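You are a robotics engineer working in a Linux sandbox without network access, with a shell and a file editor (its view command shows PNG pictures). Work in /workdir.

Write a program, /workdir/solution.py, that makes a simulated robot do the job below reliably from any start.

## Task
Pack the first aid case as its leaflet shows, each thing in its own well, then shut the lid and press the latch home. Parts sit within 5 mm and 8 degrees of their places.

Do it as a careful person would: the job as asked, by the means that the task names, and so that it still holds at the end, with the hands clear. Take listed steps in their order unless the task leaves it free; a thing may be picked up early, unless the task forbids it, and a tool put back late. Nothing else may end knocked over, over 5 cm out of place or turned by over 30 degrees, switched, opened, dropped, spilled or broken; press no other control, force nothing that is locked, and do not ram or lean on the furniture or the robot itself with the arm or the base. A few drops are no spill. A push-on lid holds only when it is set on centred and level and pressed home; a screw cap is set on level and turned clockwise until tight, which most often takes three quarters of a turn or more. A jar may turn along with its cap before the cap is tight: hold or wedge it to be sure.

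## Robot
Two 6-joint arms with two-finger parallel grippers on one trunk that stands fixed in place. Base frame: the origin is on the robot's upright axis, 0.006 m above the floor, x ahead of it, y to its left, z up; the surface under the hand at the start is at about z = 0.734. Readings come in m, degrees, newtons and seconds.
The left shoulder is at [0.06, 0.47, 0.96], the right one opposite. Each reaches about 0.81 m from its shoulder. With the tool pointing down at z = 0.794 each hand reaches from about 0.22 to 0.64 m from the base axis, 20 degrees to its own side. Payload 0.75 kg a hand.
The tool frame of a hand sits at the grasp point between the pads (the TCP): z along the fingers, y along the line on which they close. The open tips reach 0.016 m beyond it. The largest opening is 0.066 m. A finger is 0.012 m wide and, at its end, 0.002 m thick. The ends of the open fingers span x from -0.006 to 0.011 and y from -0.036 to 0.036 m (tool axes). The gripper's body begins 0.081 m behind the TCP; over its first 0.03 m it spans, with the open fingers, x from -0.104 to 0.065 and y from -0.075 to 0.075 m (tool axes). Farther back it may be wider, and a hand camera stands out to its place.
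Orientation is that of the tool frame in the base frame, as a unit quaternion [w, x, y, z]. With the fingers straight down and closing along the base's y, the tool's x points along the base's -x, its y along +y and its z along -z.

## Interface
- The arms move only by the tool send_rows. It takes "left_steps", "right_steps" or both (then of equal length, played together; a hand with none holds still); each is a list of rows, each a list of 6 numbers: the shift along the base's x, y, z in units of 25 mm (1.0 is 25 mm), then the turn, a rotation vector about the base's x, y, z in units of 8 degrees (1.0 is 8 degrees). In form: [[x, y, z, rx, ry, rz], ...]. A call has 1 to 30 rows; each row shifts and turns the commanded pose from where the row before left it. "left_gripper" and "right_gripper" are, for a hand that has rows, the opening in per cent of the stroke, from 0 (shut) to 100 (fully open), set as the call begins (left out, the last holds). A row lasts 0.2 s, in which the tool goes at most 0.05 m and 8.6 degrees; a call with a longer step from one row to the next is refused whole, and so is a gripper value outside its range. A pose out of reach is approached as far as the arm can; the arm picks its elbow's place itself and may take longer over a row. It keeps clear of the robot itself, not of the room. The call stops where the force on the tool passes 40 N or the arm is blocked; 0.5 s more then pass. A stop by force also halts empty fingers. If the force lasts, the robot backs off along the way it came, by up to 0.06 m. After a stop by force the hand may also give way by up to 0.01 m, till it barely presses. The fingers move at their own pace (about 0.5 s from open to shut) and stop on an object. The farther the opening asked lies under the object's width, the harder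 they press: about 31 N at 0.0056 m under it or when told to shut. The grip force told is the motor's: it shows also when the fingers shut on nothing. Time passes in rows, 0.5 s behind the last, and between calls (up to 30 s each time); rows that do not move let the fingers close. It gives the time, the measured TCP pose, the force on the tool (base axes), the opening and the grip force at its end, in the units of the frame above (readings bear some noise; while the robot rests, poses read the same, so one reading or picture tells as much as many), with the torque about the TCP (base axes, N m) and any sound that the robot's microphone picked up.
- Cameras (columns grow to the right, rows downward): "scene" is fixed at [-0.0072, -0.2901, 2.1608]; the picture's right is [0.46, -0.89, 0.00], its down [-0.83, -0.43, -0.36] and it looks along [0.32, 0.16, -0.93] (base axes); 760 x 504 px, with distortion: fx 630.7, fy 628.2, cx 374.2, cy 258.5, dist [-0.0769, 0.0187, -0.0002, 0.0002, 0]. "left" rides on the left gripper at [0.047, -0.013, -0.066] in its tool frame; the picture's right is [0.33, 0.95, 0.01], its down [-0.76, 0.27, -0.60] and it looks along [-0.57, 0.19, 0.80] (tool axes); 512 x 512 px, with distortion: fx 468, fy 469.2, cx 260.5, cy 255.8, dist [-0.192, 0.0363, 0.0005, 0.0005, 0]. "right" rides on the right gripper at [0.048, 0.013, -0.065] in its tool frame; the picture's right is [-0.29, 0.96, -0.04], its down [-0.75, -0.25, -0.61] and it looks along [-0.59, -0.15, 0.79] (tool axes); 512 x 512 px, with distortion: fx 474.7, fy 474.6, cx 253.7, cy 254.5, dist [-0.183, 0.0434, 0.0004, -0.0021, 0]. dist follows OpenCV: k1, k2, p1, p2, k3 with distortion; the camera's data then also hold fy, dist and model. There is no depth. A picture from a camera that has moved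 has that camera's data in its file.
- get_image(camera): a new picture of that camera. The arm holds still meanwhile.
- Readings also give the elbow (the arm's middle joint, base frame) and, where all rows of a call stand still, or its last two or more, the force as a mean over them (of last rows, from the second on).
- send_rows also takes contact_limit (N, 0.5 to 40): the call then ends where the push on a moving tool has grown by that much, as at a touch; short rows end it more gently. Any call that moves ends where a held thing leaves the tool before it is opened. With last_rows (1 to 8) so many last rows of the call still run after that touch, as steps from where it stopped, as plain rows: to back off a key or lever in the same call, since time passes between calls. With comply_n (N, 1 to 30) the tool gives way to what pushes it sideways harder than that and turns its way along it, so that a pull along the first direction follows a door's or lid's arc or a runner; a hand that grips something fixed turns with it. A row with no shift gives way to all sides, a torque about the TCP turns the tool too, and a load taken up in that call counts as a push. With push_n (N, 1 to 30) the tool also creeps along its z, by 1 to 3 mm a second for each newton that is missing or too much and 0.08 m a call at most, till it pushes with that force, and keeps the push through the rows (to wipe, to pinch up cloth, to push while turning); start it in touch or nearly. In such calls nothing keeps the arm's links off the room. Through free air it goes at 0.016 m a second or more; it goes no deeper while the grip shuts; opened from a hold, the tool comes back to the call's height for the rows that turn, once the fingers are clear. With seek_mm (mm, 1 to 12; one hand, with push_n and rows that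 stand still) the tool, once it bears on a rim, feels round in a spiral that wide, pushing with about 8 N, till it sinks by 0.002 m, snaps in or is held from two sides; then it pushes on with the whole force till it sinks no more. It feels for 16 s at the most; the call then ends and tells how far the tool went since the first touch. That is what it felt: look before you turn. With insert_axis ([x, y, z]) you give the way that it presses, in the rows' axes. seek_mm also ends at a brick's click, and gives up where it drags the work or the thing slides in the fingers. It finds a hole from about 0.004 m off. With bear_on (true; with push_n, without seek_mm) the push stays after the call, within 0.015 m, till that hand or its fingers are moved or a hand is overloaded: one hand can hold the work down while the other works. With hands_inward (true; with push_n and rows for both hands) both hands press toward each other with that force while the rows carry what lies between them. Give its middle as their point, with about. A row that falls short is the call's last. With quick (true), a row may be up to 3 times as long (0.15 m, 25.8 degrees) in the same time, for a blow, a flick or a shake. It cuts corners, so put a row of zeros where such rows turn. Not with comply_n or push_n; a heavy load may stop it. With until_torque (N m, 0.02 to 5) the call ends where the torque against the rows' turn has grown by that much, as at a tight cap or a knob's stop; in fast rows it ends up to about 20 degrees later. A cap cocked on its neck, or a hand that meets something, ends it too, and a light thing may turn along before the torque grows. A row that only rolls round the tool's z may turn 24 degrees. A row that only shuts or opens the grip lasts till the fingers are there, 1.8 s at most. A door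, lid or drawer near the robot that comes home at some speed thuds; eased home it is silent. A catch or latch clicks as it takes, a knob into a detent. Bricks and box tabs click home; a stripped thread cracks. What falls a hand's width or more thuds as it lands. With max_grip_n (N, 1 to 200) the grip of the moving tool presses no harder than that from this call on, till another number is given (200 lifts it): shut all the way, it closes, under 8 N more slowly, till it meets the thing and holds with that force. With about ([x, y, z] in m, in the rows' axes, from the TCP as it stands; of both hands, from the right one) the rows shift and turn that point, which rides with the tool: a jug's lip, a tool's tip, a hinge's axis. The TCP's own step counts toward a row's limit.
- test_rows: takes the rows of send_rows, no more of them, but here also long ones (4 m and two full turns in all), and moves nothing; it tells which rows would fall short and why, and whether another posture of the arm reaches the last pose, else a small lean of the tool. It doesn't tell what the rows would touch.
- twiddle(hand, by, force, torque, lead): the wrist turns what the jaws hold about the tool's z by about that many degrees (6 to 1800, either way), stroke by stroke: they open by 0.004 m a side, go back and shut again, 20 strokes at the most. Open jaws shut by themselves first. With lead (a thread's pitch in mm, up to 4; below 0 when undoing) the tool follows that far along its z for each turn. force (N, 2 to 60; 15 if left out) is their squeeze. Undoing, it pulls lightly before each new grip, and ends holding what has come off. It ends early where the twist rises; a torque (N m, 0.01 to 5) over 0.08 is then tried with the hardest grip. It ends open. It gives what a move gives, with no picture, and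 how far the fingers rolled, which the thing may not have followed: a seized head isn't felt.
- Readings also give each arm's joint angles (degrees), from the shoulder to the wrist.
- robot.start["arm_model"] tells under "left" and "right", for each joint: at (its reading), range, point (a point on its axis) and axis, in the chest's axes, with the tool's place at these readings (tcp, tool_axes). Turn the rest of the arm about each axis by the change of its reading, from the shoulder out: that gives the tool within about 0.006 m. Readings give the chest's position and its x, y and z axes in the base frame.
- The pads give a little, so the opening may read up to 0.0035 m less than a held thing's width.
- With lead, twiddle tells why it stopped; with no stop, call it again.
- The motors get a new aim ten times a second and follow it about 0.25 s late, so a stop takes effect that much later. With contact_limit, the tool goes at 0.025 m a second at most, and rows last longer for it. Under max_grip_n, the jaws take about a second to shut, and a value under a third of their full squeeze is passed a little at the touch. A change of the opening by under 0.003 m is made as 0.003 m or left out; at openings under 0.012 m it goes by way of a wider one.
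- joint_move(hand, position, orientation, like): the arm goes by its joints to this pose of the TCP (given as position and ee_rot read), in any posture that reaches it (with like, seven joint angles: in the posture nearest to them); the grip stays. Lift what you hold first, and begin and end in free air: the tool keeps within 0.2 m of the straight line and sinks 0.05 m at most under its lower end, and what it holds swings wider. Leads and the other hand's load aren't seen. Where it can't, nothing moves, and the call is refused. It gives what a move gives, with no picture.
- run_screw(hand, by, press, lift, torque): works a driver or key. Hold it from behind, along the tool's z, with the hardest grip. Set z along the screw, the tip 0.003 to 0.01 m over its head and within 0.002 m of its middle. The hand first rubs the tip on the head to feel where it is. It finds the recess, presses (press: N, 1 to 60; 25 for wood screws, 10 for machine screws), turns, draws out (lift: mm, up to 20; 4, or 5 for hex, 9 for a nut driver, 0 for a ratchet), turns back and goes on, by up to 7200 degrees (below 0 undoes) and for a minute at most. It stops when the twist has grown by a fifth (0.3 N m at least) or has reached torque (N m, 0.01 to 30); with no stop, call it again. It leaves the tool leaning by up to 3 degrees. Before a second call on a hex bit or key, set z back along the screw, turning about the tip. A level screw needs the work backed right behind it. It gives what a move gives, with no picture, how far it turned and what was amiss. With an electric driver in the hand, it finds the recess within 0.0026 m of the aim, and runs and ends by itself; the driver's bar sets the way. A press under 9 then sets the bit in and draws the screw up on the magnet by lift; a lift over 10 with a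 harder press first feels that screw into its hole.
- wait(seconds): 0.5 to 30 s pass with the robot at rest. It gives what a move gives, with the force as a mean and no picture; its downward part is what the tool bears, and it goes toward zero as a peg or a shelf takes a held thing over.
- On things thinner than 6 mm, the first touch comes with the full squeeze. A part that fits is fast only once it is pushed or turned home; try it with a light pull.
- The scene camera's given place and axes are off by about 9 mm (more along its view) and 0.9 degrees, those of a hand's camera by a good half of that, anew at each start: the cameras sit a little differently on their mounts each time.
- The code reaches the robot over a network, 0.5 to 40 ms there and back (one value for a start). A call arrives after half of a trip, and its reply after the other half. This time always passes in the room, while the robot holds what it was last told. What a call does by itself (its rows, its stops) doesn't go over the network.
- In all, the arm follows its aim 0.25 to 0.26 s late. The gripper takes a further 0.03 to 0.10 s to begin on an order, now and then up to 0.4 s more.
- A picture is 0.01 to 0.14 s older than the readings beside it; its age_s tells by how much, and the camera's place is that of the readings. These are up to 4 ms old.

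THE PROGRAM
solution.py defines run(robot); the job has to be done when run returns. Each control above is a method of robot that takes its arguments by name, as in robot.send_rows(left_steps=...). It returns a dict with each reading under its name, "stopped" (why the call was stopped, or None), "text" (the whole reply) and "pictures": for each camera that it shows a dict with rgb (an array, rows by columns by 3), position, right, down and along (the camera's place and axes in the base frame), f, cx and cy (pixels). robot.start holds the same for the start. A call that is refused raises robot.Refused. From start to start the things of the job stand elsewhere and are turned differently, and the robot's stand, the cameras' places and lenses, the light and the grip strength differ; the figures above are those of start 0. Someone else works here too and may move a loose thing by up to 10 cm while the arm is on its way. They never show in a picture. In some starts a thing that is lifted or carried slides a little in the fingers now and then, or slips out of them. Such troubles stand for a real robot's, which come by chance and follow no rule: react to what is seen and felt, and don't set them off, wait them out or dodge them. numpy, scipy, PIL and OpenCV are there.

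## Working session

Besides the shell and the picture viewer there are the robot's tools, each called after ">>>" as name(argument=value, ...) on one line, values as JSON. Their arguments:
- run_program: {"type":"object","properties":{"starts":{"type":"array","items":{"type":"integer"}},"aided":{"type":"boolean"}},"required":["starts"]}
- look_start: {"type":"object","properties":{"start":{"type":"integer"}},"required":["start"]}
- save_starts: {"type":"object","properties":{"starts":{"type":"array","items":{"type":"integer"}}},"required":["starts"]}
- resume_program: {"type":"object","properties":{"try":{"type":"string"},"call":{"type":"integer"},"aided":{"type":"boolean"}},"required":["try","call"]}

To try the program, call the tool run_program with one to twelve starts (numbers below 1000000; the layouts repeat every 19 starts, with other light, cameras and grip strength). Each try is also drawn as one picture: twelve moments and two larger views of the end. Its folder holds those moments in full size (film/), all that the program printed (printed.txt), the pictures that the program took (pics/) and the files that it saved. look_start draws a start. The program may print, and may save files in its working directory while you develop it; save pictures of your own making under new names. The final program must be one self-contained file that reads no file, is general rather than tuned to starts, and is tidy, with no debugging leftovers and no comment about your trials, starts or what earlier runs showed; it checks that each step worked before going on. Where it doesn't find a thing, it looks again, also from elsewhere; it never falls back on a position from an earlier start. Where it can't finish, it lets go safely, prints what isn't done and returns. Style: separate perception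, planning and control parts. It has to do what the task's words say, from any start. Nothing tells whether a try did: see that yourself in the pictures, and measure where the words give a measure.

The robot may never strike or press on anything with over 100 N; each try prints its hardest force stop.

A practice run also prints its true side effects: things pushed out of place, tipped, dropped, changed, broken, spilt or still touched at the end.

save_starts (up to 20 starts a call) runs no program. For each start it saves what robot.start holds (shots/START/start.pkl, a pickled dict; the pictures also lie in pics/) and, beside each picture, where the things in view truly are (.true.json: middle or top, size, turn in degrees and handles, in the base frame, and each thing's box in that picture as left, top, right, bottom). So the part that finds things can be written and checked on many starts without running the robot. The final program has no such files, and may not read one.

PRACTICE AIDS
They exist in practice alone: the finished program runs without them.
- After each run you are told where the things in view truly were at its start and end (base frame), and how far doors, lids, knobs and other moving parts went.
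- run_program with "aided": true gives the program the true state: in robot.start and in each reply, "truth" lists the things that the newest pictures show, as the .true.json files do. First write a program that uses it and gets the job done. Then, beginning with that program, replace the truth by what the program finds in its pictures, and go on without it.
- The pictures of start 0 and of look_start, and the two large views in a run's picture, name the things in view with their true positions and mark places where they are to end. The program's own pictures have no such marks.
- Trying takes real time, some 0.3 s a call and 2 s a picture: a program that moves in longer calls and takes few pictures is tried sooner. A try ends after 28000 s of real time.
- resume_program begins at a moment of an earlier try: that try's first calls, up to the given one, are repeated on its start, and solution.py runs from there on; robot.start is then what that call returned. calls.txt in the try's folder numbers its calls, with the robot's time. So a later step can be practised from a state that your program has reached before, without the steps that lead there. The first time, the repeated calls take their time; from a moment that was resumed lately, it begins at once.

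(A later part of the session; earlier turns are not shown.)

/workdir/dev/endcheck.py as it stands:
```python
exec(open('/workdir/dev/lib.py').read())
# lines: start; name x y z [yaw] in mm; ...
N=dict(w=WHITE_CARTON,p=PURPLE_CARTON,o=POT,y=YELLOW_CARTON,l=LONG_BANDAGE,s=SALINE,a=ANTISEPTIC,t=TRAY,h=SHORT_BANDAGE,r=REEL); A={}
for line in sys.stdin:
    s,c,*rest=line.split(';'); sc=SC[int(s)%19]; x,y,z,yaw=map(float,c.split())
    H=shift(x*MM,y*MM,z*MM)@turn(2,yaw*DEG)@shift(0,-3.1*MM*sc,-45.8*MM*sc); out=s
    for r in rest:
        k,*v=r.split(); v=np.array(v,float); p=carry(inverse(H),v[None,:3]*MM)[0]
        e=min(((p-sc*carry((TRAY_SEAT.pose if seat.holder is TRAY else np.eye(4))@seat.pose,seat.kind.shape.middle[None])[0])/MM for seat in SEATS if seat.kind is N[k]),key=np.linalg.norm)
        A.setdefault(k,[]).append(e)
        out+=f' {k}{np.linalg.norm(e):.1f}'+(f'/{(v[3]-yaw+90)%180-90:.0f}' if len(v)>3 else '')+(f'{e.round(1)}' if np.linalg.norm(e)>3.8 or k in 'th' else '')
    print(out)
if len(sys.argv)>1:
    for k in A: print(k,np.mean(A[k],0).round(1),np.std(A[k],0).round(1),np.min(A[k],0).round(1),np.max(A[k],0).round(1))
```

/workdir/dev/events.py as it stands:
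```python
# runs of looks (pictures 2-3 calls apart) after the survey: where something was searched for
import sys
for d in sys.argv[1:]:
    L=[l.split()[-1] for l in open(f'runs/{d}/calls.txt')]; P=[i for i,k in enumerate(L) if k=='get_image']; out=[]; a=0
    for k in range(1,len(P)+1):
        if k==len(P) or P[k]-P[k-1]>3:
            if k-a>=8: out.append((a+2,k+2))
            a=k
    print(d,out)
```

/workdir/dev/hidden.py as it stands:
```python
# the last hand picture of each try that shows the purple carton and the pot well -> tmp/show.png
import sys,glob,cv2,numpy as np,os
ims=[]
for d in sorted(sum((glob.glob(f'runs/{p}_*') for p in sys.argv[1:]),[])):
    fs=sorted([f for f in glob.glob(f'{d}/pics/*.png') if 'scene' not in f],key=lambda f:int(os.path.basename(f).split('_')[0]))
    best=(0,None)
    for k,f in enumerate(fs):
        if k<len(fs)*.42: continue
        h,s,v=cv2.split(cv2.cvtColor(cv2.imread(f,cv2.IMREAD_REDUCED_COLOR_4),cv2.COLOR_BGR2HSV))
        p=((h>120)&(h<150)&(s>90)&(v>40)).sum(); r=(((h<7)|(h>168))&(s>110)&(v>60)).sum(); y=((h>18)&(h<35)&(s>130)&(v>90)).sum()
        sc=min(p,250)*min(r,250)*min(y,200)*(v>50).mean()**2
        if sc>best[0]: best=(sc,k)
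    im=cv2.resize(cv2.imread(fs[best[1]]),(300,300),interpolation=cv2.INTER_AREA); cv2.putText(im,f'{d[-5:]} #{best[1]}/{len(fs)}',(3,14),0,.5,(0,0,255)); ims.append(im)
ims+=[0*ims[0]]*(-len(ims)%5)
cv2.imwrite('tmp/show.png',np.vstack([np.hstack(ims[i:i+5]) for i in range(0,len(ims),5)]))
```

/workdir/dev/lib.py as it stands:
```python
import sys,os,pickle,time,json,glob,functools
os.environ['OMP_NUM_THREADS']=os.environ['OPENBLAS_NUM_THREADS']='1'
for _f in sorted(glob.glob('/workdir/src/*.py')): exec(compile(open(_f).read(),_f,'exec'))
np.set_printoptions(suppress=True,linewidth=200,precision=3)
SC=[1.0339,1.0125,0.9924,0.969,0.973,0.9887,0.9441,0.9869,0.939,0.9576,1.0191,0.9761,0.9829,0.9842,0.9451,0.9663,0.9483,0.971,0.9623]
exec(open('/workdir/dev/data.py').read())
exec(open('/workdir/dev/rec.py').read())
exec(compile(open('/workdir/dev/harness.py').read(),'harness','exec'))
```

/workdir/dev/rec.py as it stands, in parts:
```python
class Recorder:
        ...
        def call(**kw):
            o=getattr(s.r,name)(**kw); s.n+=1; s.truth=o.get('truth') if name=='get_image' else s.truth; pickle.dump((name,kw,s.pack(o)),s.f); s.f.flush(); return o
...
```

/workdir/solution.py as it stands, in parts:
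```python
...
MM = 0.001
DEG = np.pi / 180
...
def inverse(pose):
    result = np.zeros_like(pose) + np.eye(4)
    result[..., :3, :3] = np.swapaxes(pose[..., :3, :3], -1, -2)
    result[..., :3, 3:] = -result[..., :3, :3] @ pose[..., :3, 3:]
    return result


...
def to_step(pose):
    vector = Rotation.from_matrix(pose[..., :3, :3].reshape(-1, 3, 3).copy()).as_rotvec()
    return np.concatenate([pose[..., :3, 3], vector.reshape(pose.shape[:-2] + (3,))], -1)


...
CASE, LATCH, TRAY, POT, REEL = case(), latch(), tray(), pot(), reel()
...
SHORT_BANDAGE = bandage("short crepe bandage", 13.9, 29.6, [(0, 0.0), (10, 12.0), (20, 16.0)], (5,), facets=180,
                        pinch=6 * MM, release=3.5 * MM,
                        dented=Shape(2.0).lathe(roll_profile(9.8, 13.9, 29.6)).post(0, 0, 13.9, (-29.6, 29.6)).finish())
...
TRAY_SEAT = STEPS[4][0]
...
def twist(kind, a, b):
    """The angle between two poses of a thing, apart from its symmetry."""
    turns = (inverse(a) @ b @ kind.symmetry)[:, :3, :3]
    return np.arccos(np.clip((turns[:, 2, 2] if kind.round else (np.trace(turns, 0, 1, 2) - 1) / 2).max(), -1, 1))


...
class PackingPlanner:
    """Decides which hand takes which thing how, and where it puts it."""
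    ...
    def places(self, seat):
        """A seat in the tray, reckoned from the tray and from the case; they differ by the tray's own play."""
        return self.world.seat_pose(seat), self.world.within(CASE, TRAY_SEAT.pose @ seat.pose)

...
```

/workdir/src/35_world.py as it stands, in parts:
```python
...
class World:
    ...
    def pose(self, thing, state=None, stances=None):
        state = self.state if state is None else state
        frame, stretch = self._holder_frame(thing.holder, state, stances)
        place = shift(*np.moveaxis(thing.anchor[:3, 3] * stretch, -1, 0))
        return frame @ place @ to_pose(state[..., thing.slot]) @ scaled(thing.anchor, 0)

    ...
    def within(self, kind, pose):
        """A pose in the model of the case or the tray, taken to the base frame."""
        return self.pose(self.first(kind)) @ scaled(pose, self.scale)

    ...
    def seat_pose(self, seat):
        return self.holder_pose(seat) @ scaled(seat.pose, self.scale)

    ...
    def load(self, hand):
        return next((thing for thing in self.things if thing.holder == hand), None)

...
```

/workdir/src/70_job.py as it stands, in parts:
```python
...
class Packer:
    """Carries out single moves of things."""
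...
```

```bash
cd /workdir; python3 dev/endcheck.py <<'E'
19001;407 -59 784 -105;w 428 30 759 -105;y 389 -113 780 75;s 414 -169 800;a 339 -150 800;o 378 -14 764;l 400 -74 790;l 449 -88 790;l 349 -61 790;t 422 10 815 -105;h 413 -29 818;r 464 20 818;r 390 40 818
19003;392 -2 782 138;w 460 -59 758 139;p 399 -48 765 138;y 353 38 778 138;s 295 39 798;a 345 97 798;o 443 2 762;l 414 46 788;l 348 -24 788;l 380 11 788;t 444 -45 811 138;h 414 -20 813;r 482 -29 815;r 435 -84 815
19005;455 -31 791 -69;y 474 -84 787 112;s 525 -112 807;a 453 -142 807;l 411 -65 797;l 458 -47 797;l 505 -29 797;t 427 32 821 -69;h 441 -2 823;r 454 64 825;r 385 37 825
19008;424 3 788 -19;w 343 27 764 161;y 474 -15 784 161;s 529 5 803;a 502 -66 803;l 424 -50 794;l 438 -4 793;l 454 43 793;t 363 21 816 -19;h 397 10 818;r 334 -5 820;r 358 60 820
19010;431 10 794 -17;y 486 -8 790 163;s 543 15 810;a 520 -60 810;l 431 -47 800;l 463 54 800;l 446 3 800;t 362 28 825 -17;h 400 16 828;r 333 -3 828;r 354 71 828
19014;408 -88 795 -174;w 494 -76 771 -175;p 446 -113 778 6;y 354 -91 791 6;s 314 -131 810;a 306 -59 810;o 438 -48 775;l 387 -39 800;l 392 -87 801;l 397 -136 800;t 473 -80 823 -174;h 434 -81 825;r 496 -114 827;r 488 -42 827
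19018;391 -55 778 -88;w 385 32 754 -89;y 390 -110 774 -88;s 430 -152 794;a 353 -156 794;o 354 -22 759;l 439 -69 784;l 338 -72 784;l 389 -70 784;t 386 12 808 -88;h 387 -24 809;r 422 32 811;r 348 29 811
E
python3 dev/hidden.py 104; cat runs/104_start19018/printed.txt; python3 dev/events.py runs/104_start19018 | tail -30; grep -n "def gauge" -A40 src/70_job.py; grep -n "def places" -A50 src/55_tasks.py
```

```text
19001 w1.7/0 y1.4/0 s2.1 a1.6 o1.8 l1.7 l1.8 l1.6 t1.2/0[-0.5 -0.2  1. ] h2.4[-0.3  1.2  2.1] r1.9 r2.1
19003 w0.8/1 p1.1/0 y1.0/0 s1.4 a1.2 o1.1 l2.7 l2.4 l2.3 t0.5/0[-0.4  0.2  0.3] h1.8[0.6 1.7 0.5] r2.4 r2.4
19005 y2.0/1 s2.1 a1.0 l1.6 l1.5 l1.5 t1.0/0[-0.4 -0.5  0.7] h2.7[-2.5  0.4  0.9] r2.7 r2.5
19008 w2.4/0 y2.4/0 s2.4 a1.6 l2.1 l2.2 l3.1 t1.5/0[1.4 0.1 0.2] h0.9[0.3 0.7 0.4] r2.5 r3.1
19010 y2.2/0 s1.4 a2.8 l2.0 l2.9 l2.0 t1.1/0[-0.7  0.2  0.8] h2.1[-0.9 -0.2  1.9] r1.5 r1.7
19014 w1.3/-1 p1.4/0 y0.9/0 s1.8 a1.4 o1.8 l2.2 l1.1 l2.3 t1.8/0[-0.1  1.8  0. ] h2.1[ 1.7 -1.3  0.2] r3.1 r2.0
19018 w1.5/-1 y0.8/0 s1.7 a0.7 o1.1 l1.7 l1.9 l1.8 t1.6/0[-0.5  0.3  1.5] h2.4[-2.3  0.1  0.7] r2.3 r2.3
Setback: the short crepe bandage is not where it should be.
Not done: centring the short crepe bandage in its well.
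The case is packed, shut and latched.
327:    def gauge(self, thing):
328-        """See from two sides where exactly a thing in the tray has come to lie."""
329-        world, places, seen = self.world, [], []
330-        hand = HANDS[int(world.pose(thing)[1, 3] < 0)]
331-        for part in (thing.holder, thing):
332-            world.loosen(part, doubt(*part.seat.play) * [1, 1, 0, 0, 0, 1])
333-        for _ in range(2):
334-            if view := self.hands.look_with_either(hand, world.points(thing), 0.2, slant=(0, 35), unlike=places):
335-                places.append(world.camera(view)[:3, 3])
336-                seen.append(self.review(view, thing))
337-        if seen and not any(seen):
338-            self.verify_seat(hand, thing, thing.seat)
339-
340-    def centre(self, move, thing):
341-        """Pinch a thing lightly in its well and shift it to the middle."""
342-        hands, hand = self.hands, move.hand
343-        self.straddle(move, 0.6 * MM)
344-        middle = self.world.pose(thing.holder) @ move.held
345-        hands.grip(hand, move.width - 4 * MM, thing.kind.squeeze)
346-        try:
347-            hands.settle(hand, middle, 0.9 * MM)
348-        finally:
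349-            hands.grip(hand, move.width)  # any wider, and the fingers could wedge in the well
350-            hands.slide(hand, shift(z=8 * MM) @ middle, 0.006, learning=0.0)
351-        hands.grip(hand, STROKE)
352-        hands.withdraw(hand)
353-        self.world.put(thing, self.world.seat_pose(move.goal), doubt(*move.goal.play), thing.holder)
354-        self.verify(move)
355-
356-    def shove_in(self, thing, seat):
357-        """Push a thing that may have landed with either end on the wall of its well, so that it falls in."""
358-        world, hands = self.world, self.hands
359-        world.put(thing, world.seat_pose(seat), ASKEW, thing.holder)
360-        thing.astray = True
361-        for side in (-1, 1):
362-            if move := self.planner.shoving_move(thing, seat, side):
363-                self.straddle(move)
364-                start, end = world.pose(move.thing) @ np.array([move.grip, move.held])
365-                hands.settle(move.hand, end, 1.3 * MM)
366-                hands.slide(move.hand, shift(z=8 * MM) @ start, 0.012)
367-                hands.withdraw(move.hand)
251:    def places(self, seat):
252-        """A seat in the tray, reckoned from the tray and from the case; they differ by the tray's own play."""
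253-        return self.world.seat_pose(seat), self.world.within(CASE, TRAY_SEAT.pose @ seat.pose)
254-
255-    def centred(self, thing, leeway):
256-        here = self.world.pose(thing)
257-        return all(np.linalg.norm((here - place)[:2, 3]) < leeway * MM and twist(thing.kind, here, place) < (leeway + 3) * DEG
258-                   for place in self.places(thing.seat))
259-
260-    def centring_move(self, thing):
261-        """How to take a thing by its ends and shift it to the middle of its well, in its holder's frame; or None."""
262-        world, seat, kind = self.world, thing.seat, thing.kind
263-        here, (ideal, in_case) = world.pose(thing), self.places(seat)
264-        tilts = np.arange(-55, 56, 5) * DEG
265-        tips = shift(*np.array(seat.foot[:2]) * MM, (seat.ends + 5 * np.abs(np.sin(tilts))) * MM) @ turn(1, tilts) @ DOWN
266-        holds, width = scaled(inverse(seat.pose) @ tips, world.scale) @ shift(*-TIP), 2 * kind.shape.half[2] * world.scale
267-        grasps = Grasps(holds, np.full(len(holds), width), 4 * np.abs(tilts))
268-        options = Options(self.motion, Obstacles.around(world, [thing, thing.holder]), kind, grasps, HANDS, *self.releases(ideal))
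269-        if (k := options.cheapest()) is None:
270-            return None
271-        tools = np.array([shift(*(pose - ideal)[:2, 3]) @ options.tool[k] for pose in (here, (ideal + in_case) / 2)])
272-        return Move(thing.holder, HANDS[options.hand[k]], *inverse(world.pose(thing.holder)) @ tools,
273-                    width, seat, options.cost[k])
274-
275-    def shoving_move(self, thing, seat, side):
276-        """How shut fingertips can push one end of a thing off the wall of its well, in its holder's frame; or None."""
277-        world, kind = self.world, replace(thing.kind, symmetry=np.eye(4)[None])
278-        tilts, rolls = np.mgrid[-50:51:5, 0:360:15].reshape(2, -1) * DEG
279-        tips = (shift(seat.foot[0] * MM, side * kind.shape.half[2], (seat.ends + 5) * MM)
280-                @ turn(2, rolls) @ turn(1, tilts) @ DOWN)
281-        grasps = Grasps(scaled(inverse(seat.pose) @ tips, world.scale) @ shift(*-TIP), np.zeros(len(tips)), 4 * np.abs(tilts))
282-        poses = world.holder_pose(seat) @ shift(y=side * np.array([0.022, 0])) @ scaled(seat.pose, world.scale)
283-        options = Options(self.motion, Obstacles.around(world, [thing, thing.holder]), kind, grasps, HANDS, poses,
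284-                          *np.zeros((2, 2)))
285-        if (found := options.chain(*np.eye(2, dtype=bool))) is None:
286-            return None
287-        start, end, cost = found
288-        return Move(thing.holder, HANDS[options.hand[start]], *inverse(world.pose(thing.holder)) @ options.tool[[start, end]],
289-                    0.0, seat, cost)
290-
291-    def placing(self, thing, width, goal):
292-        """Where to let go of a held thing, given how it sits in the hand; None if it can't be done."""
293-        grasp = Grasps(inverse(self.world.in_hand(thing))[None], np.array([width]), np.zeros(1))
294-        options = Options(self.motion, Obstacles.around(self.world), thing.kind, grasp, [thing.holder],
295-                          *self.releases(goal, (0.0, 3.0, 8.0, 16.0)))
296-        k = options.cheapest()
297-        return None if k is None else options.tool[k] @ self.world.in_hand(thing)
298-
299-    def resting_place(self, thing, width):
300-        """A free pose on the table for a held thing: on its usual face, else on another, else as it hangs; or None."""
301-        kind, hanging = thing.kind, scaled(DOWN @ self.world.in_hand(thing), 0)Traceback (most recent call last):
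  File "/workdir/dev/events.py", line 4, in <module>
    L=[l.split()[-1] for l in open(f'runs/{d}/calls.txt')]; P=[i for i,k in enumerate(L) if k=='get_image']; out=[]; a=0
                              ~~~~^^^^^^^^^^^^^^^^^^^^^^^
FileNotFoundError: [Errno 2] No such file or directory: 'runs/runs/104_start19018/calls.txt'
```

View /workdir/tmp/show.png

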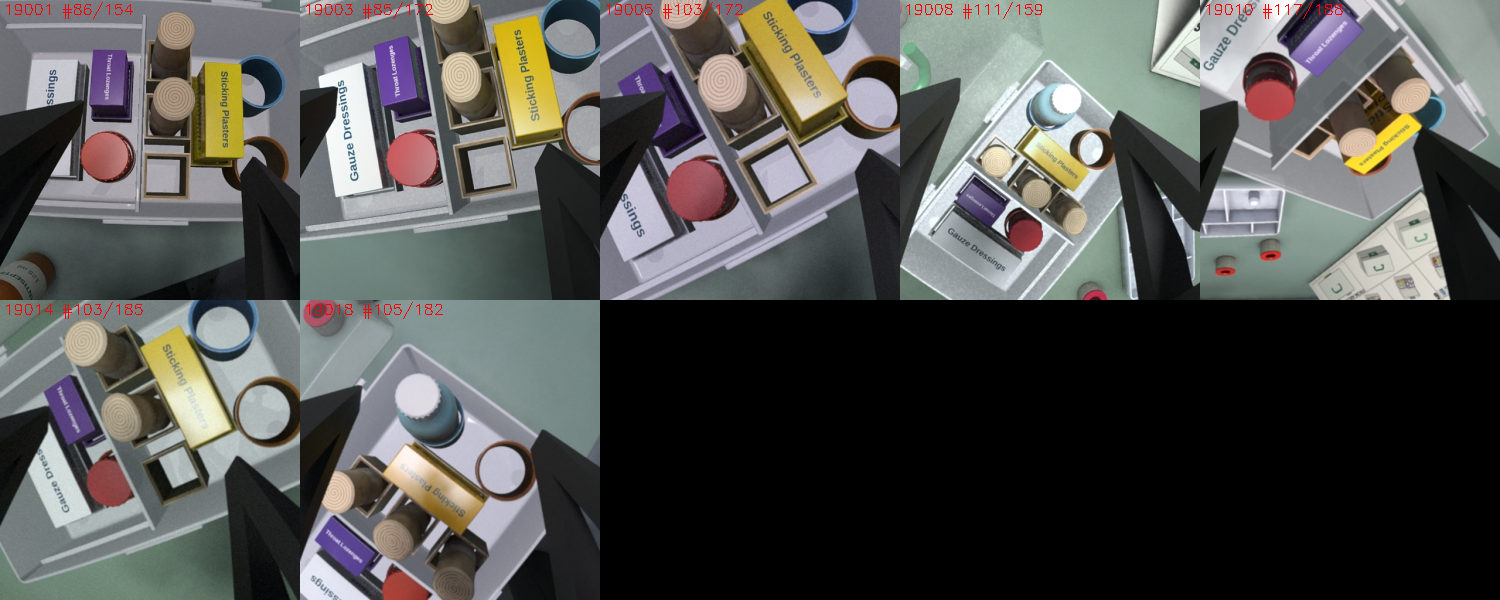

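```bash
cd /workdir && python3 dev/events.py 104_start19018 | tail -30; cat dev/lastpics.py; ls runs/104_start19018/pics/*.png | wc -l; S=200 C=8 python3 dev/lastpics.py 104_start19018 140 180
```

```text
104_start19018 [(16, 29), (128, 136)]
# lastpics.py DIR from to  (indices into the sorted pictures) -> tmp/show.png
import sys,glob,cv2,numpy as np,os
ims=[]; a=sys.argv[1:]; size=int(os.environ.get('S',250)); cols=int(os.environ.get('C',6))
for d,i,j in zip(a[::3],a[1::3],a[2::3]):
    fs=sorted([f for f in glob.glob(f'runs/{d}/pics/*.png') if 'scene' not in f],key=lambda f:int(os.path.basename(f).split('_')[0]))
    for k in list(range(len(fs)))[int(i):int(j) or None]:
        im=cv2.resize(cv2.imread(fs[k]),(size,size),interpolation=cv2.INTER_AREA); cv2.putText(im,f'{d[-4:]} #{k} '+os.path.basename(fs[k])[:-4],(3,12),0,.4,(0,0,255)); ims.append(im)
ims+=[0*ims[0]]*(-len(ims)%cols)
cv2.imwrite('tmp/show.png',np.vstack([np.hstack(ims[i:i+cols]) for i in range(0,len(ims),cols)]))
183
```

View /workdir/tmp/show.png

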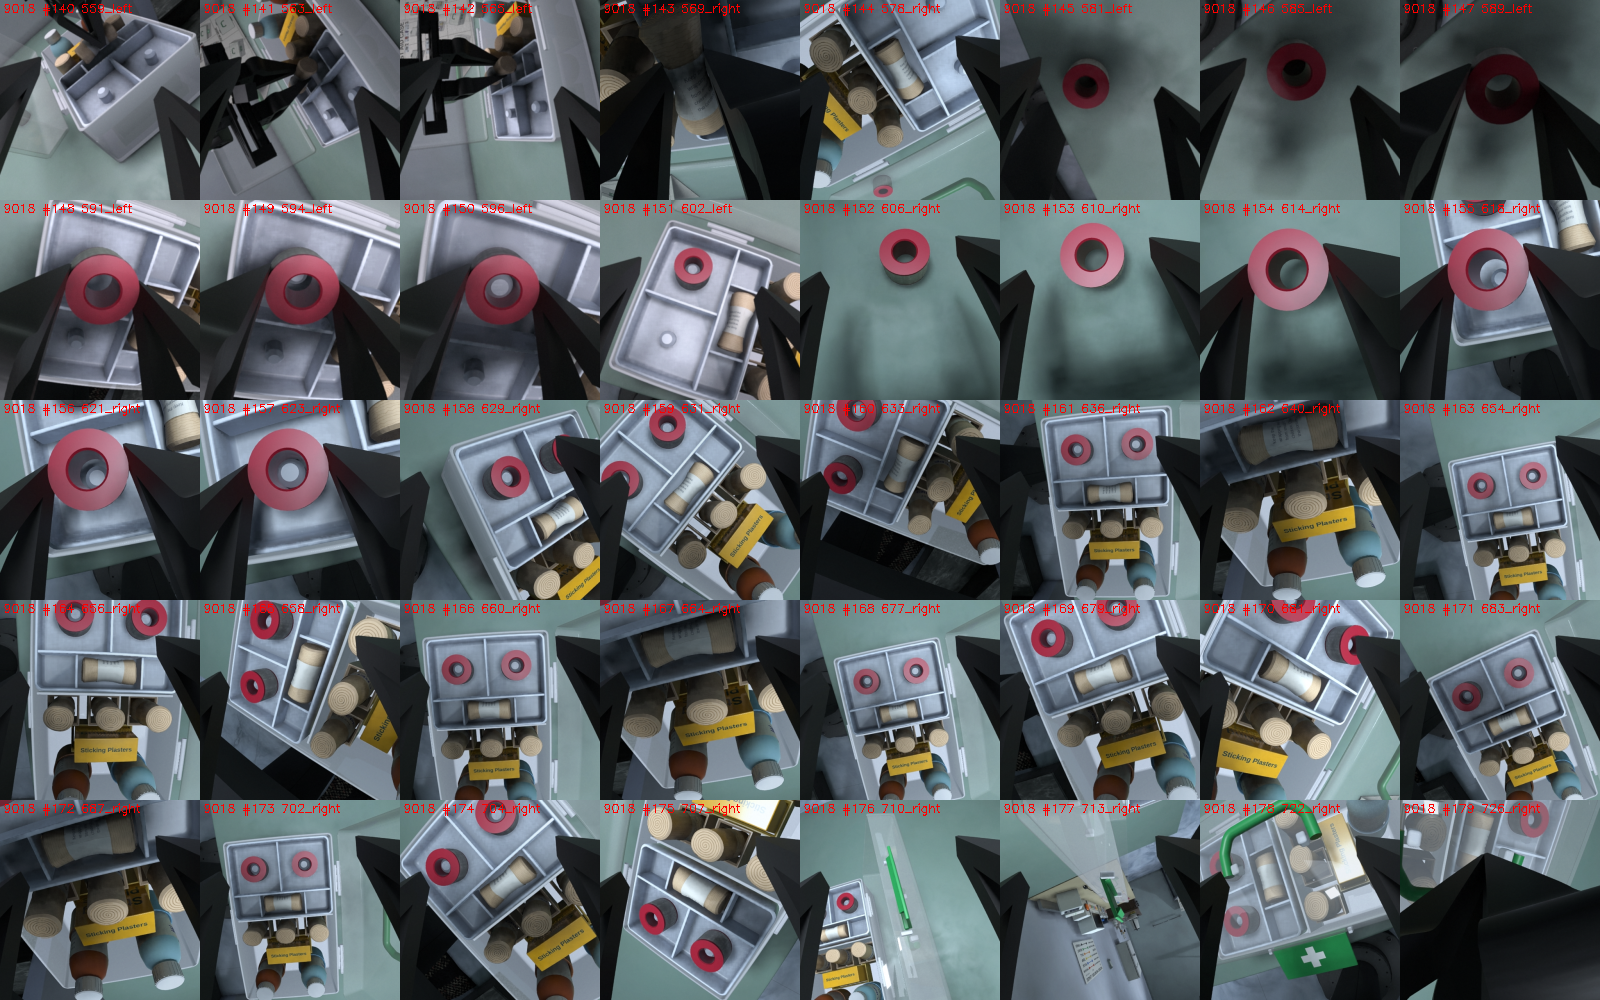

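```bash
cd /workdir && ls runs/104_start19018/pics | grep -E "^70" ; cat runs/104_start19018/pics/707_right.json; cat > dev/rectify.py <<'E'
# rectify.py DIR z x y yaw call...: top-down views on the plane of the short bandage's axis -> tmp/show.png
import sys,glob,json,cv2,numpy as np
def rect(f,x,y,z,yaw,k=4,W=130,H=110):
    c=json.load(open(f[:-4]+'.json')); im=cv2.imread(f)
    u,v=np.meshgrid((np.arange(W*k)-W*k/2)/k/1000,(np.arange(H*k)-H*k/2)/k/1000)
    a=np.radians(yaw); ex=np.array([np.cos(a),np.sin(a),0]); ey=np.array([-np.sin(a),np.cos(a),0])
    P=np.array([x,y,z])+u[...,None]*ey+v[...,None]*ex
    R=np.array([c['right'],c['down'],c['along']]); Q=(P-c['position'])@R.T
    K=np.array([[c.get('f',c.get('fx')),0,c['cx']],[0,c['fy'],c['cy']],[0,0,1.]])
    p=cv2.projectPoints(Q.reshape(-1,3),np.zeros(3),np.zeros(3),K,np.array(c['dist'],float))[0].reshape(H*k,W*k,2).astype('f4')
    return cv2.remap(im,p[...,0],p[...,1],cv2.INTER_CUBIC)
if __name__=='__main__':
    d=sys.argv[1]; x,y,z,yaw=map(float,sys.argv[2:6])
    cv2.imwrite('tmp/show.png',np.hstack([rect(glob.glob(f'runs/{d}/pics/{n}_*t.png')[0],x,y,z,yaw) for n in sys.argv[6:]]))
E
python3 dev/rectify.py 104_start19018 .387 -.024 .809 -88 702 704 707
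```

```text
702_right.json
702_right.png
704_right.json
704_right.png
707_right.json
707_right.png
{"position": [0.3332, -0.099, 0.9729], "right": [-0.7836, -0.3556, -0.5094], "down": [-0.5255, 0.8167, 0.2381], "along": [0.3314, 0.4543, -0.8269], "f": 485.0, "cx": 253.7, "cy": 262.5, "fy": 484.6, "dist": [-0.1614, 0.0587, -0.0009, -0.0016, 0], "model": "radial", "age_s": 0.03}
```

View /workdir/tmp/show.png

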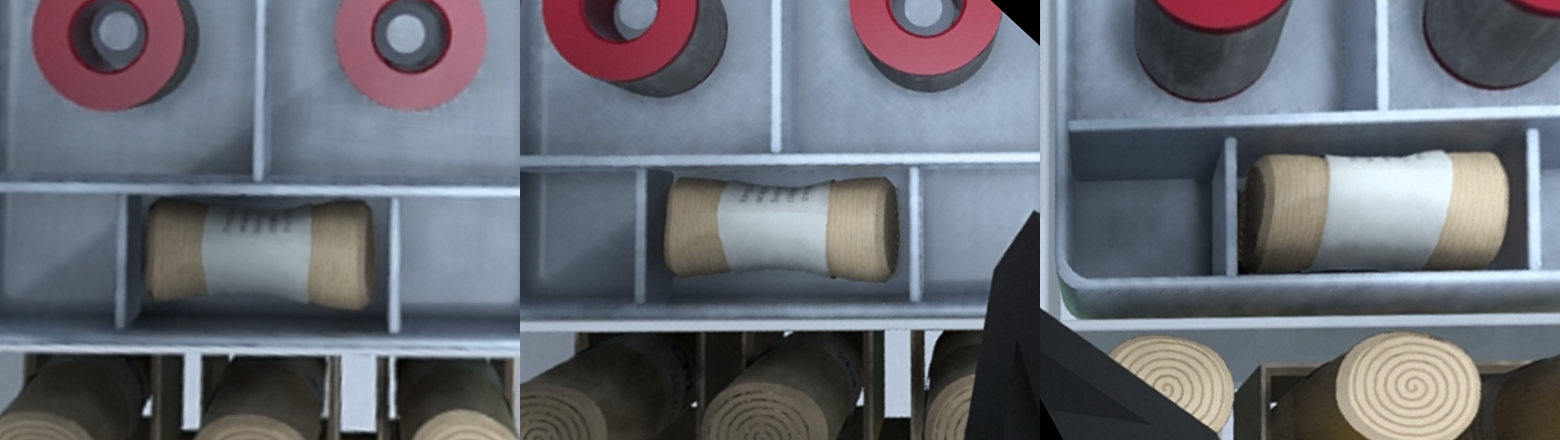

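```bash
cd /workdir && cp solution.py tmp/solution_v8_final.py && rm -rf tmp/src_v8 && cp -r src tmp/src_v8 && cat > tmp/dbg_tail.py <<'E'


_centred = PackingPlanner.centred
def centred(self, thing, leeway):
    w = self.world
    here = w.pose(thing); C = w.within(CASE, np.eye(4))
    print("gauge", leeway, [(C[:3, :3].T @ (here - p)[:3, 3] / MM).round(1).tolist() + [round(float(twist(thing.kind, here, p) / DEG), 1)] for p in self.places(thing.seat)],
          "axis", (C[:3, :3].T @ here[:3, 2]).round(3), "tray", (to_step(inverse(w.seat_pose(TRAY_SEAT)) @ w.pose(thing.holder)) / ([MM] * 3 + [DEG] * 3)).round(1))
    return _centred(self, thing, leeway)
PackingPlanner.centred = centred
_review = Packer.review
def review(self, view, thing, *a, **k):
    r = _review(self, view, thing, *a, **k)
    w = self.world
    tray = next(t for t in w.things if t.kind is TRAY); h = next(t for t in w.things if t.kind.name == SHORT_BANDAGE.name)
    if tray.seat:
        C = w.within(CASE, np.eye(4))
        print("  review", thing.kind.name, r, "tray", (to_step(inverse(w.seat_pose(TRAY_SEAT)) @ w.pose(tray)) / ([MM] * 3 + [DEG] * 3)).round(1),
              h.seat and (C[:3, :3].T @ (w.pose(h) - w.seat_pose(h.seat))[:3, 3] / MM).round(1))
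    return r
Packer.review = review
E
grep -n "def review" -A22 src/70_job.py; grep -n "def loosen" -A14 src/35_world.py; cat src/*.py tmp/dbg_tail.py > solution.py; python3 -c "import solution"
```

```text
285:    def review(self, view, thing):
286-        """Check the case and the loose things in a view; tells whether `thing` is where it should be."""
287-        world, case = self.world, self.world.first(CASE)
288-        world.loosen(case, self.eyes.has_moved(view, case, NUDGED) * NUDGED)
289-        others = [other for other in world.things if other is not thing and (other.holder is None or other.kind is TRAY)]
290-        for other in others:
291-            self.eyes.confirm(view, other)
292-        return self.eyes.confirm(view, thing)
293-
294-    def straddle(self, move, within=1.3 * MM):
295-        """Bring the open jaws around a thing, looking at it from afar and once more from close by."""
296-        world, hands, hand, thing = self.world, self.hands, move.hand, move.thing
297-        hands.park(other_hand(hand))
298-        planned = world.pose(thing)
299-        world.loosen(thing, doubt(2, 2, 0, 0, 0, 2))
300-        view = hands.look_at(hand, world.points(thing), 0.13 + 1.5 * thing.kind.shape.reach,
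301-                             near=solve_joints(hand, planned @ move.grip), effort=1.0, slant=(0, 60))
302-        if view and self.review(view, thing) is False:
303-            raise lost(thing)
304-        obstacles = Obstacles.around(world, [thing, *move.nudged] if move.width > 0.01 else [])
305-        plays = np.array([12] if move.nudged else [24, 18, 12]) * MM
306-        plays = plays if np.allclose(move.grip, move.held) else np.array([STROKE * bool(move.width)])
307-        hands.grip(hand, hands.motion.opening(hand, obstacles, world.pose(thing) @ move.grip, move.width + plays))
229:    def loosen(self, thing, spread):
230-        """Allow that the thing has moved; one that is held turns about the pads."""
231-        root = np.diag(spread)
232-        if thing.holder in HANDS:
233-            root[:3, 3:] = np.cross(root[3:, 3:], thing.anchor[:3, 3] - PAD).T
234-        self.covariance[thing.slot, thing.slot] += root @ root.T
235-
236-    def _fade(self, slot, kept, spread):
237-        self.state[slot] *= kept
238-        self.covariance[slot] *= kept
239-        self.covariance[:, slot] *= kept
240-        self.covariance[slot, slot] += np.diag((1 - kept ** 2) * spread ** 2)
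241-
242-    def move(self, hand, q, opening):
243-        """Take in new readings of an arm."""
```

>>> run_program(starts=[19018])

```text
start 19018: the program ran to its end; ended at 2051 s after 790 calls; force stops 0; side effects: none; picture: runs/105_start19018/film.png
truly, at the start (base frame, m): first aid case middle [0.466, -0.052, 0.778], turned -89.0 degrees; white dressing carton middle [0.612, -0.419, 0.749], turned -4.0 degrees; purple lozenge carton middle [0.556, 0.37, 0.756], turned 92.0 degrees; yellow plaster carton middle [0.571, 0.299, 0.769], turned -43.0 degrees; small saline bottle middle [0.603, 0.1, 0.789], turned 48.0 degrees; small antiseptic bottle middle [0.606, 0.17, 0.789], turned 26.0 degrees; red balm pot middle [0.395, -0.308, 0.754], turned -22.0 degrees; long crepe bandage middle [0.479, 0.178, 0.746]; long crepe bandage middle [0.294, 0.239, 0.746]; long crepe bandage middle [0.353, 0.166, 0.746]; lift out tray middle [0.474, -0.49, 0.745], turned 120.0 degrees; short crepe bandage middle [0.601, -0.231, 0.744]; plaster tape reel middle [0.28, 0.311, 0.745], turned 113.0 degrees; plaster tape reel middle [0.604, -0.167, 0.745], turned 110.0 degrees; green latch middle [0.616, -0.049, 0.99], turned to 70.0 degrees (shut 0.0, open 80.0); case lid middle [0.602, -0.049, 0.895], turned to 110.0 degrees (shut 0.0, open 110.0)
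truly, at the end (base frame, m): first aid case middle [0.392, -0.055, 0.778], turned -88.0 degrees; white dressing carton middle [0.386, 0.035, 0.754], turned -88.0 degrees; yellow plaster carton middle [0.392, -0.109, 0.774], turned 91.0 degrees; small saline bottle middle [0.429, -0.152, 0.794], turned 58.0 degrees; small antiseptic bottle middle [0.353, -0.155, 0.794], turned 13.0 degrees; red balm pot middle [0.354, -0.021, 0.759], turned -132.0 degrees; long crepe bandage middle [0.441, -0.069, 0.784]; long crepe bandage middle [0.339, -0.071, 0.784]; long crepe bandage middle [0.391, -0.071, 0.784]; lift out tray middle [0.386, 0.012, 0.808], turned -89.0 degrees; short crepe bandage middle [0.388, -0.027, 0.809]; plaster tape reel middle [0.422, 0.031, 0.811], turned -30.0 degrees; plaster tape reel middle [0.35, 0.03, 0.811], turned 35.0 degrees
truly, parts that move: green latch turns from 0 (shut) to 80 (open) degrees: 70 at the start, -0 to 70 on the way, -0 at the end; case lid turns from 0 (shut) to 110 (open) degrees: 110 at the start, -0 to 110 on the way, -0 at the end; green case handle turns from 0 (shut) to 90 (open) degrees: 0 at the start, 0 to 0 on the way, -0 at the end
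 carton is not where it should be.
Setback: the yellow plaster carton sits badly in the fingers.
Setback: the yellow plaster carton sits badly in the fingers.
Setback: the yellow plaster carton sits badly in the fingers.
  review short crepe bandage True tray [-0.4 -1.2  0.1  0.1 -0.1 -0.1] None
  review short crepe bandage True tray [-0.4 -1.2  0.1  0.1 -0.1 -0.1] None
  review short crepe bandage True tray [-0.4 -1.2  0.1  0.1 -0.1 -0.1] None
  review short crepe bandage True tray [-0.6 -1.   0.1 -0.  -0.  -0.2] None
  review short crepe bandage True tray [-0.6 -0.9  0.2  0.  -0.1 -0.3] None
  review short crepe bandage True tray [-0.3 -1.5  0.3  0.1 -0.4 -0.2] None
  review short crepe bandage True tray [ 0.1 -1.2  0.3 -0.  -0.4 -0.2] None
  review short crepe bandage True tray [ 0.1 -1.3  0.3 -0.1 -0.4 -0.1] None
  review short crepe bandage True tray [ 0.  -1.3  0.3 -0.1 -0.4 -0.1] None
  review lift out tray True tray [-0.1 -1.3  0.3 -0.1 -0.4 -0.1] None
  review plaster tape reel True tray [-0.1 -1.3  0.3 -0.1 -0.4 -0.1] [ 1.1  0.9 -0.1]
  review plaster tape reel True tray [-0.1 -1.3  0.3 -0.1 -0.4 -0.1] [ 1.1  0.9 -0.1]
  review plaster tape reel True tray [-0.1 -1.3  0.3 -0.1 -0.4 -0.1] [ 1.1  0.9 -0.1]
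  review plaster tape reel True tray [-0.1 -1.3  0.3 -0.1 -0.4 -0.1] [ 1.1  0.9 -0.1]
  review plaster tape reel True tray [-0.1 -1.3  0.3 -0.1 -0.4 -0.1] [ 1.1  0.9 -0.1]
  review plaster tape reel True tray [-0.1 -1.3  0.3 -0.1 -0.4 -0.1] [ 1.1  0.9 -0.1]
  review lift out tray True tray [-0.1 -1.3  0.3 -0.1 -0.3 -0.1] [ 1.1  0.9 -0.1]
  review plaster tape reel True tray [-0.1 -1.3  0.4 -0.1 -0.3 -0.1] [ 1.1  0.9 -0.1]
  review plaster tape reel True tray [-0.1 -1.3  0.4 -0.1 -0.3 -0.1] [ 1.1  0.9 -0.1]
  review plaster tape reel True tray [-0.1 -1.3  0.4 -0.1 -0.3 -0.1] [ 1.1  0.9 -0.1]
  review plaster tape reel True tray [-0.1 -1.2  0.3 -0.1 -0.3 -0.1] [ 1.1  0.8 -0.1]
  review plaster tape reel True tray [-0.2 -1.2  0.3 -0.1 -0.3 -0.2] [ 1.1  0.8 -0.1]
  review plaster tape reel True tray [-0.2 -1.2  0.3 -0.1 -0.3 -0.2] [ 1.1  0.8 -0.1]
  review lift out tray True tray [-0.2 -1.2  0.3 -0.1 -0.3 -0.2] [ 1.1  0.8 -0.1]
  review short crepe bandage True tray [-0.5 -1.   0.3 -0.1 -0.3 -0.3] [1.4 0.8 0.2]
  review short crepe bandage True tray [-0.6 -1.1  0.3 -0.1 -0.3 -0.2] [1.4 0.9 0.1]
gauge 3.0 [[1.4, 0.9, 0.1, 2.5], [0.7, -0.4, 0.7, 2.7]] axis [ 0.046  0.999 -0.011] tray [-0.6 -1.1  0.3 -0.1 -0.3 -0.2]
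The case is packed, shut and latched.
```

```bash
cd /workdir && cp tmp/solution_v8_final.py solution.py && cat src/*.py | cmp - solution.py && echo same; grep -nE "print\(|open\(|imwrite|imread|np\.(save|load)|pickle|truth|environ|sleep" solution.py; grep -nE "^(import|from) " solution.py; grep -niE "(#|\"\"\").*(trial|tried|earlier|start [0-9]|debug|todo|runs? )" solution.py; head -30 solution.py; grep Setback runs/105_start19018/printed.txt; python3 dev/events.py 105_start19018 103_start17100 103_start17111 103_start17113 104_start19010 104_start19018; cat dev/events.py; echo "19018;392 -55 778 -88;w 386 35 754 -88;y 392 -109 774 91;s 429 -152 794;a 353 -155 794;o 354 -21 759;l 441 -69 784;l 339 -71 784;l 391 -71 784;t 386 12 808 -89;h 388 -27 809;r 422 31 811;r 350 30 811" | python3 dev/endcheck.py
```

```text
same
2902:                    if thing.kind.prints and not self.read_print(thing, view):
2909:    def read_print(self, thing, view):
3387:                print(f"Not done: centring the {thing.kind.name} in its well.")
3423:        print(f"Not done: {', '.join(left) or 'parking the hands'}.")
3431:            print("The case is packed, shut and latched.")
3435:            print(f"Setback: {trouble}.")
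6:import itertools
7:from contextlib import contextmanager, suppress
8:from dataclasses import dataclass, field, replace
10:import cv2
11:import numpy as np
12:from scipy.sparse.csgraph import dijkstra
13:from scipy.spatial.transform import Rotation
406:        """On a box; the lines run along y, with half length, bottom and top in shares of the half face."""
2471:        """The strokes that hold the shut case down and that fold its latch, rather with a hand that hasn't tried yet.
"""Packs the first aid case as its leaflet shows, shuts the lid and presses the latch home.

The file has five parts: geometry, models of the robot and the things, perception, planning and
control. Lengths are in metres and angles in radians, except in the models' tables (millimetres).
"""
import itertools
from contextlib import contextmanager, suppress
from dataclasses import dataclass, field, replace

import cv2
import numpy as np
from scipy.sparse.csgraph import dijkstra
from scipy.spatial.transform import Rotation

# ==================================================================================================
# Geometry
# ==================================================================================================

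MM = 0.001
DEG = np.pi / 180
X, Y, Z = np.eye(3)


def unit(v):
    return v / np.maximum(np.linalg.norm(v, axis=-1, keepdims=True), 1e-12)


def wrap(angle, period=2 * np.pi):
    return (angle + period / 2) % period - period / 2

Setback: the purple lozenge carton is not where it should be.
Setback: the yellow plaster carton sits badly in the fingers.
Setback: the yellow plaster carton sits badly in the fingers.
Setback: the yellow plaster carton sits badly in the fingers.
105_start19018 [(8, 30)]
103_start17100 [(3, 42), (190, 199)]
103_start17111 [(8, 28)]
103_start17113 [(2, 24)]
104_start19010 [(8, 24), (46, 56)]
104_start19018 [(16, 29), (128, 136)]
# runs of looks (pictures 2-3 calls apart) after the survey: where something was searched for
import sys
for d in sys.argv[1:]:
    L=[l.split()[-1] for l in open(f'runs/{d}/calls.txt')]; P=[i for i,k in enumerate(L) if k=='get_image']; out=[]; a=0
    for k in range(1,len(P)+1):
        if k==len(P) or P[k]-P[k-1]>3:
            if k-a>=8: out.append((a+2,k+2))
            a=k
    print(d,out)
19018 w2.0/0 y1.8/-1 s2.2 a2.0 o0.5 l2.4 l2.6 l1.9 t1.8/-1[-0.6 -0.7  1.5] h0.9[ 0.7 -0.   0.7] r2.2 r2.3
```

```bash
cd /workdir && S=160 C=10 python3 dev/lastpics.py 103_start17100 183 203 104_start19010 40 60 104_start19018 120 140
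```

```text
(no output)
```

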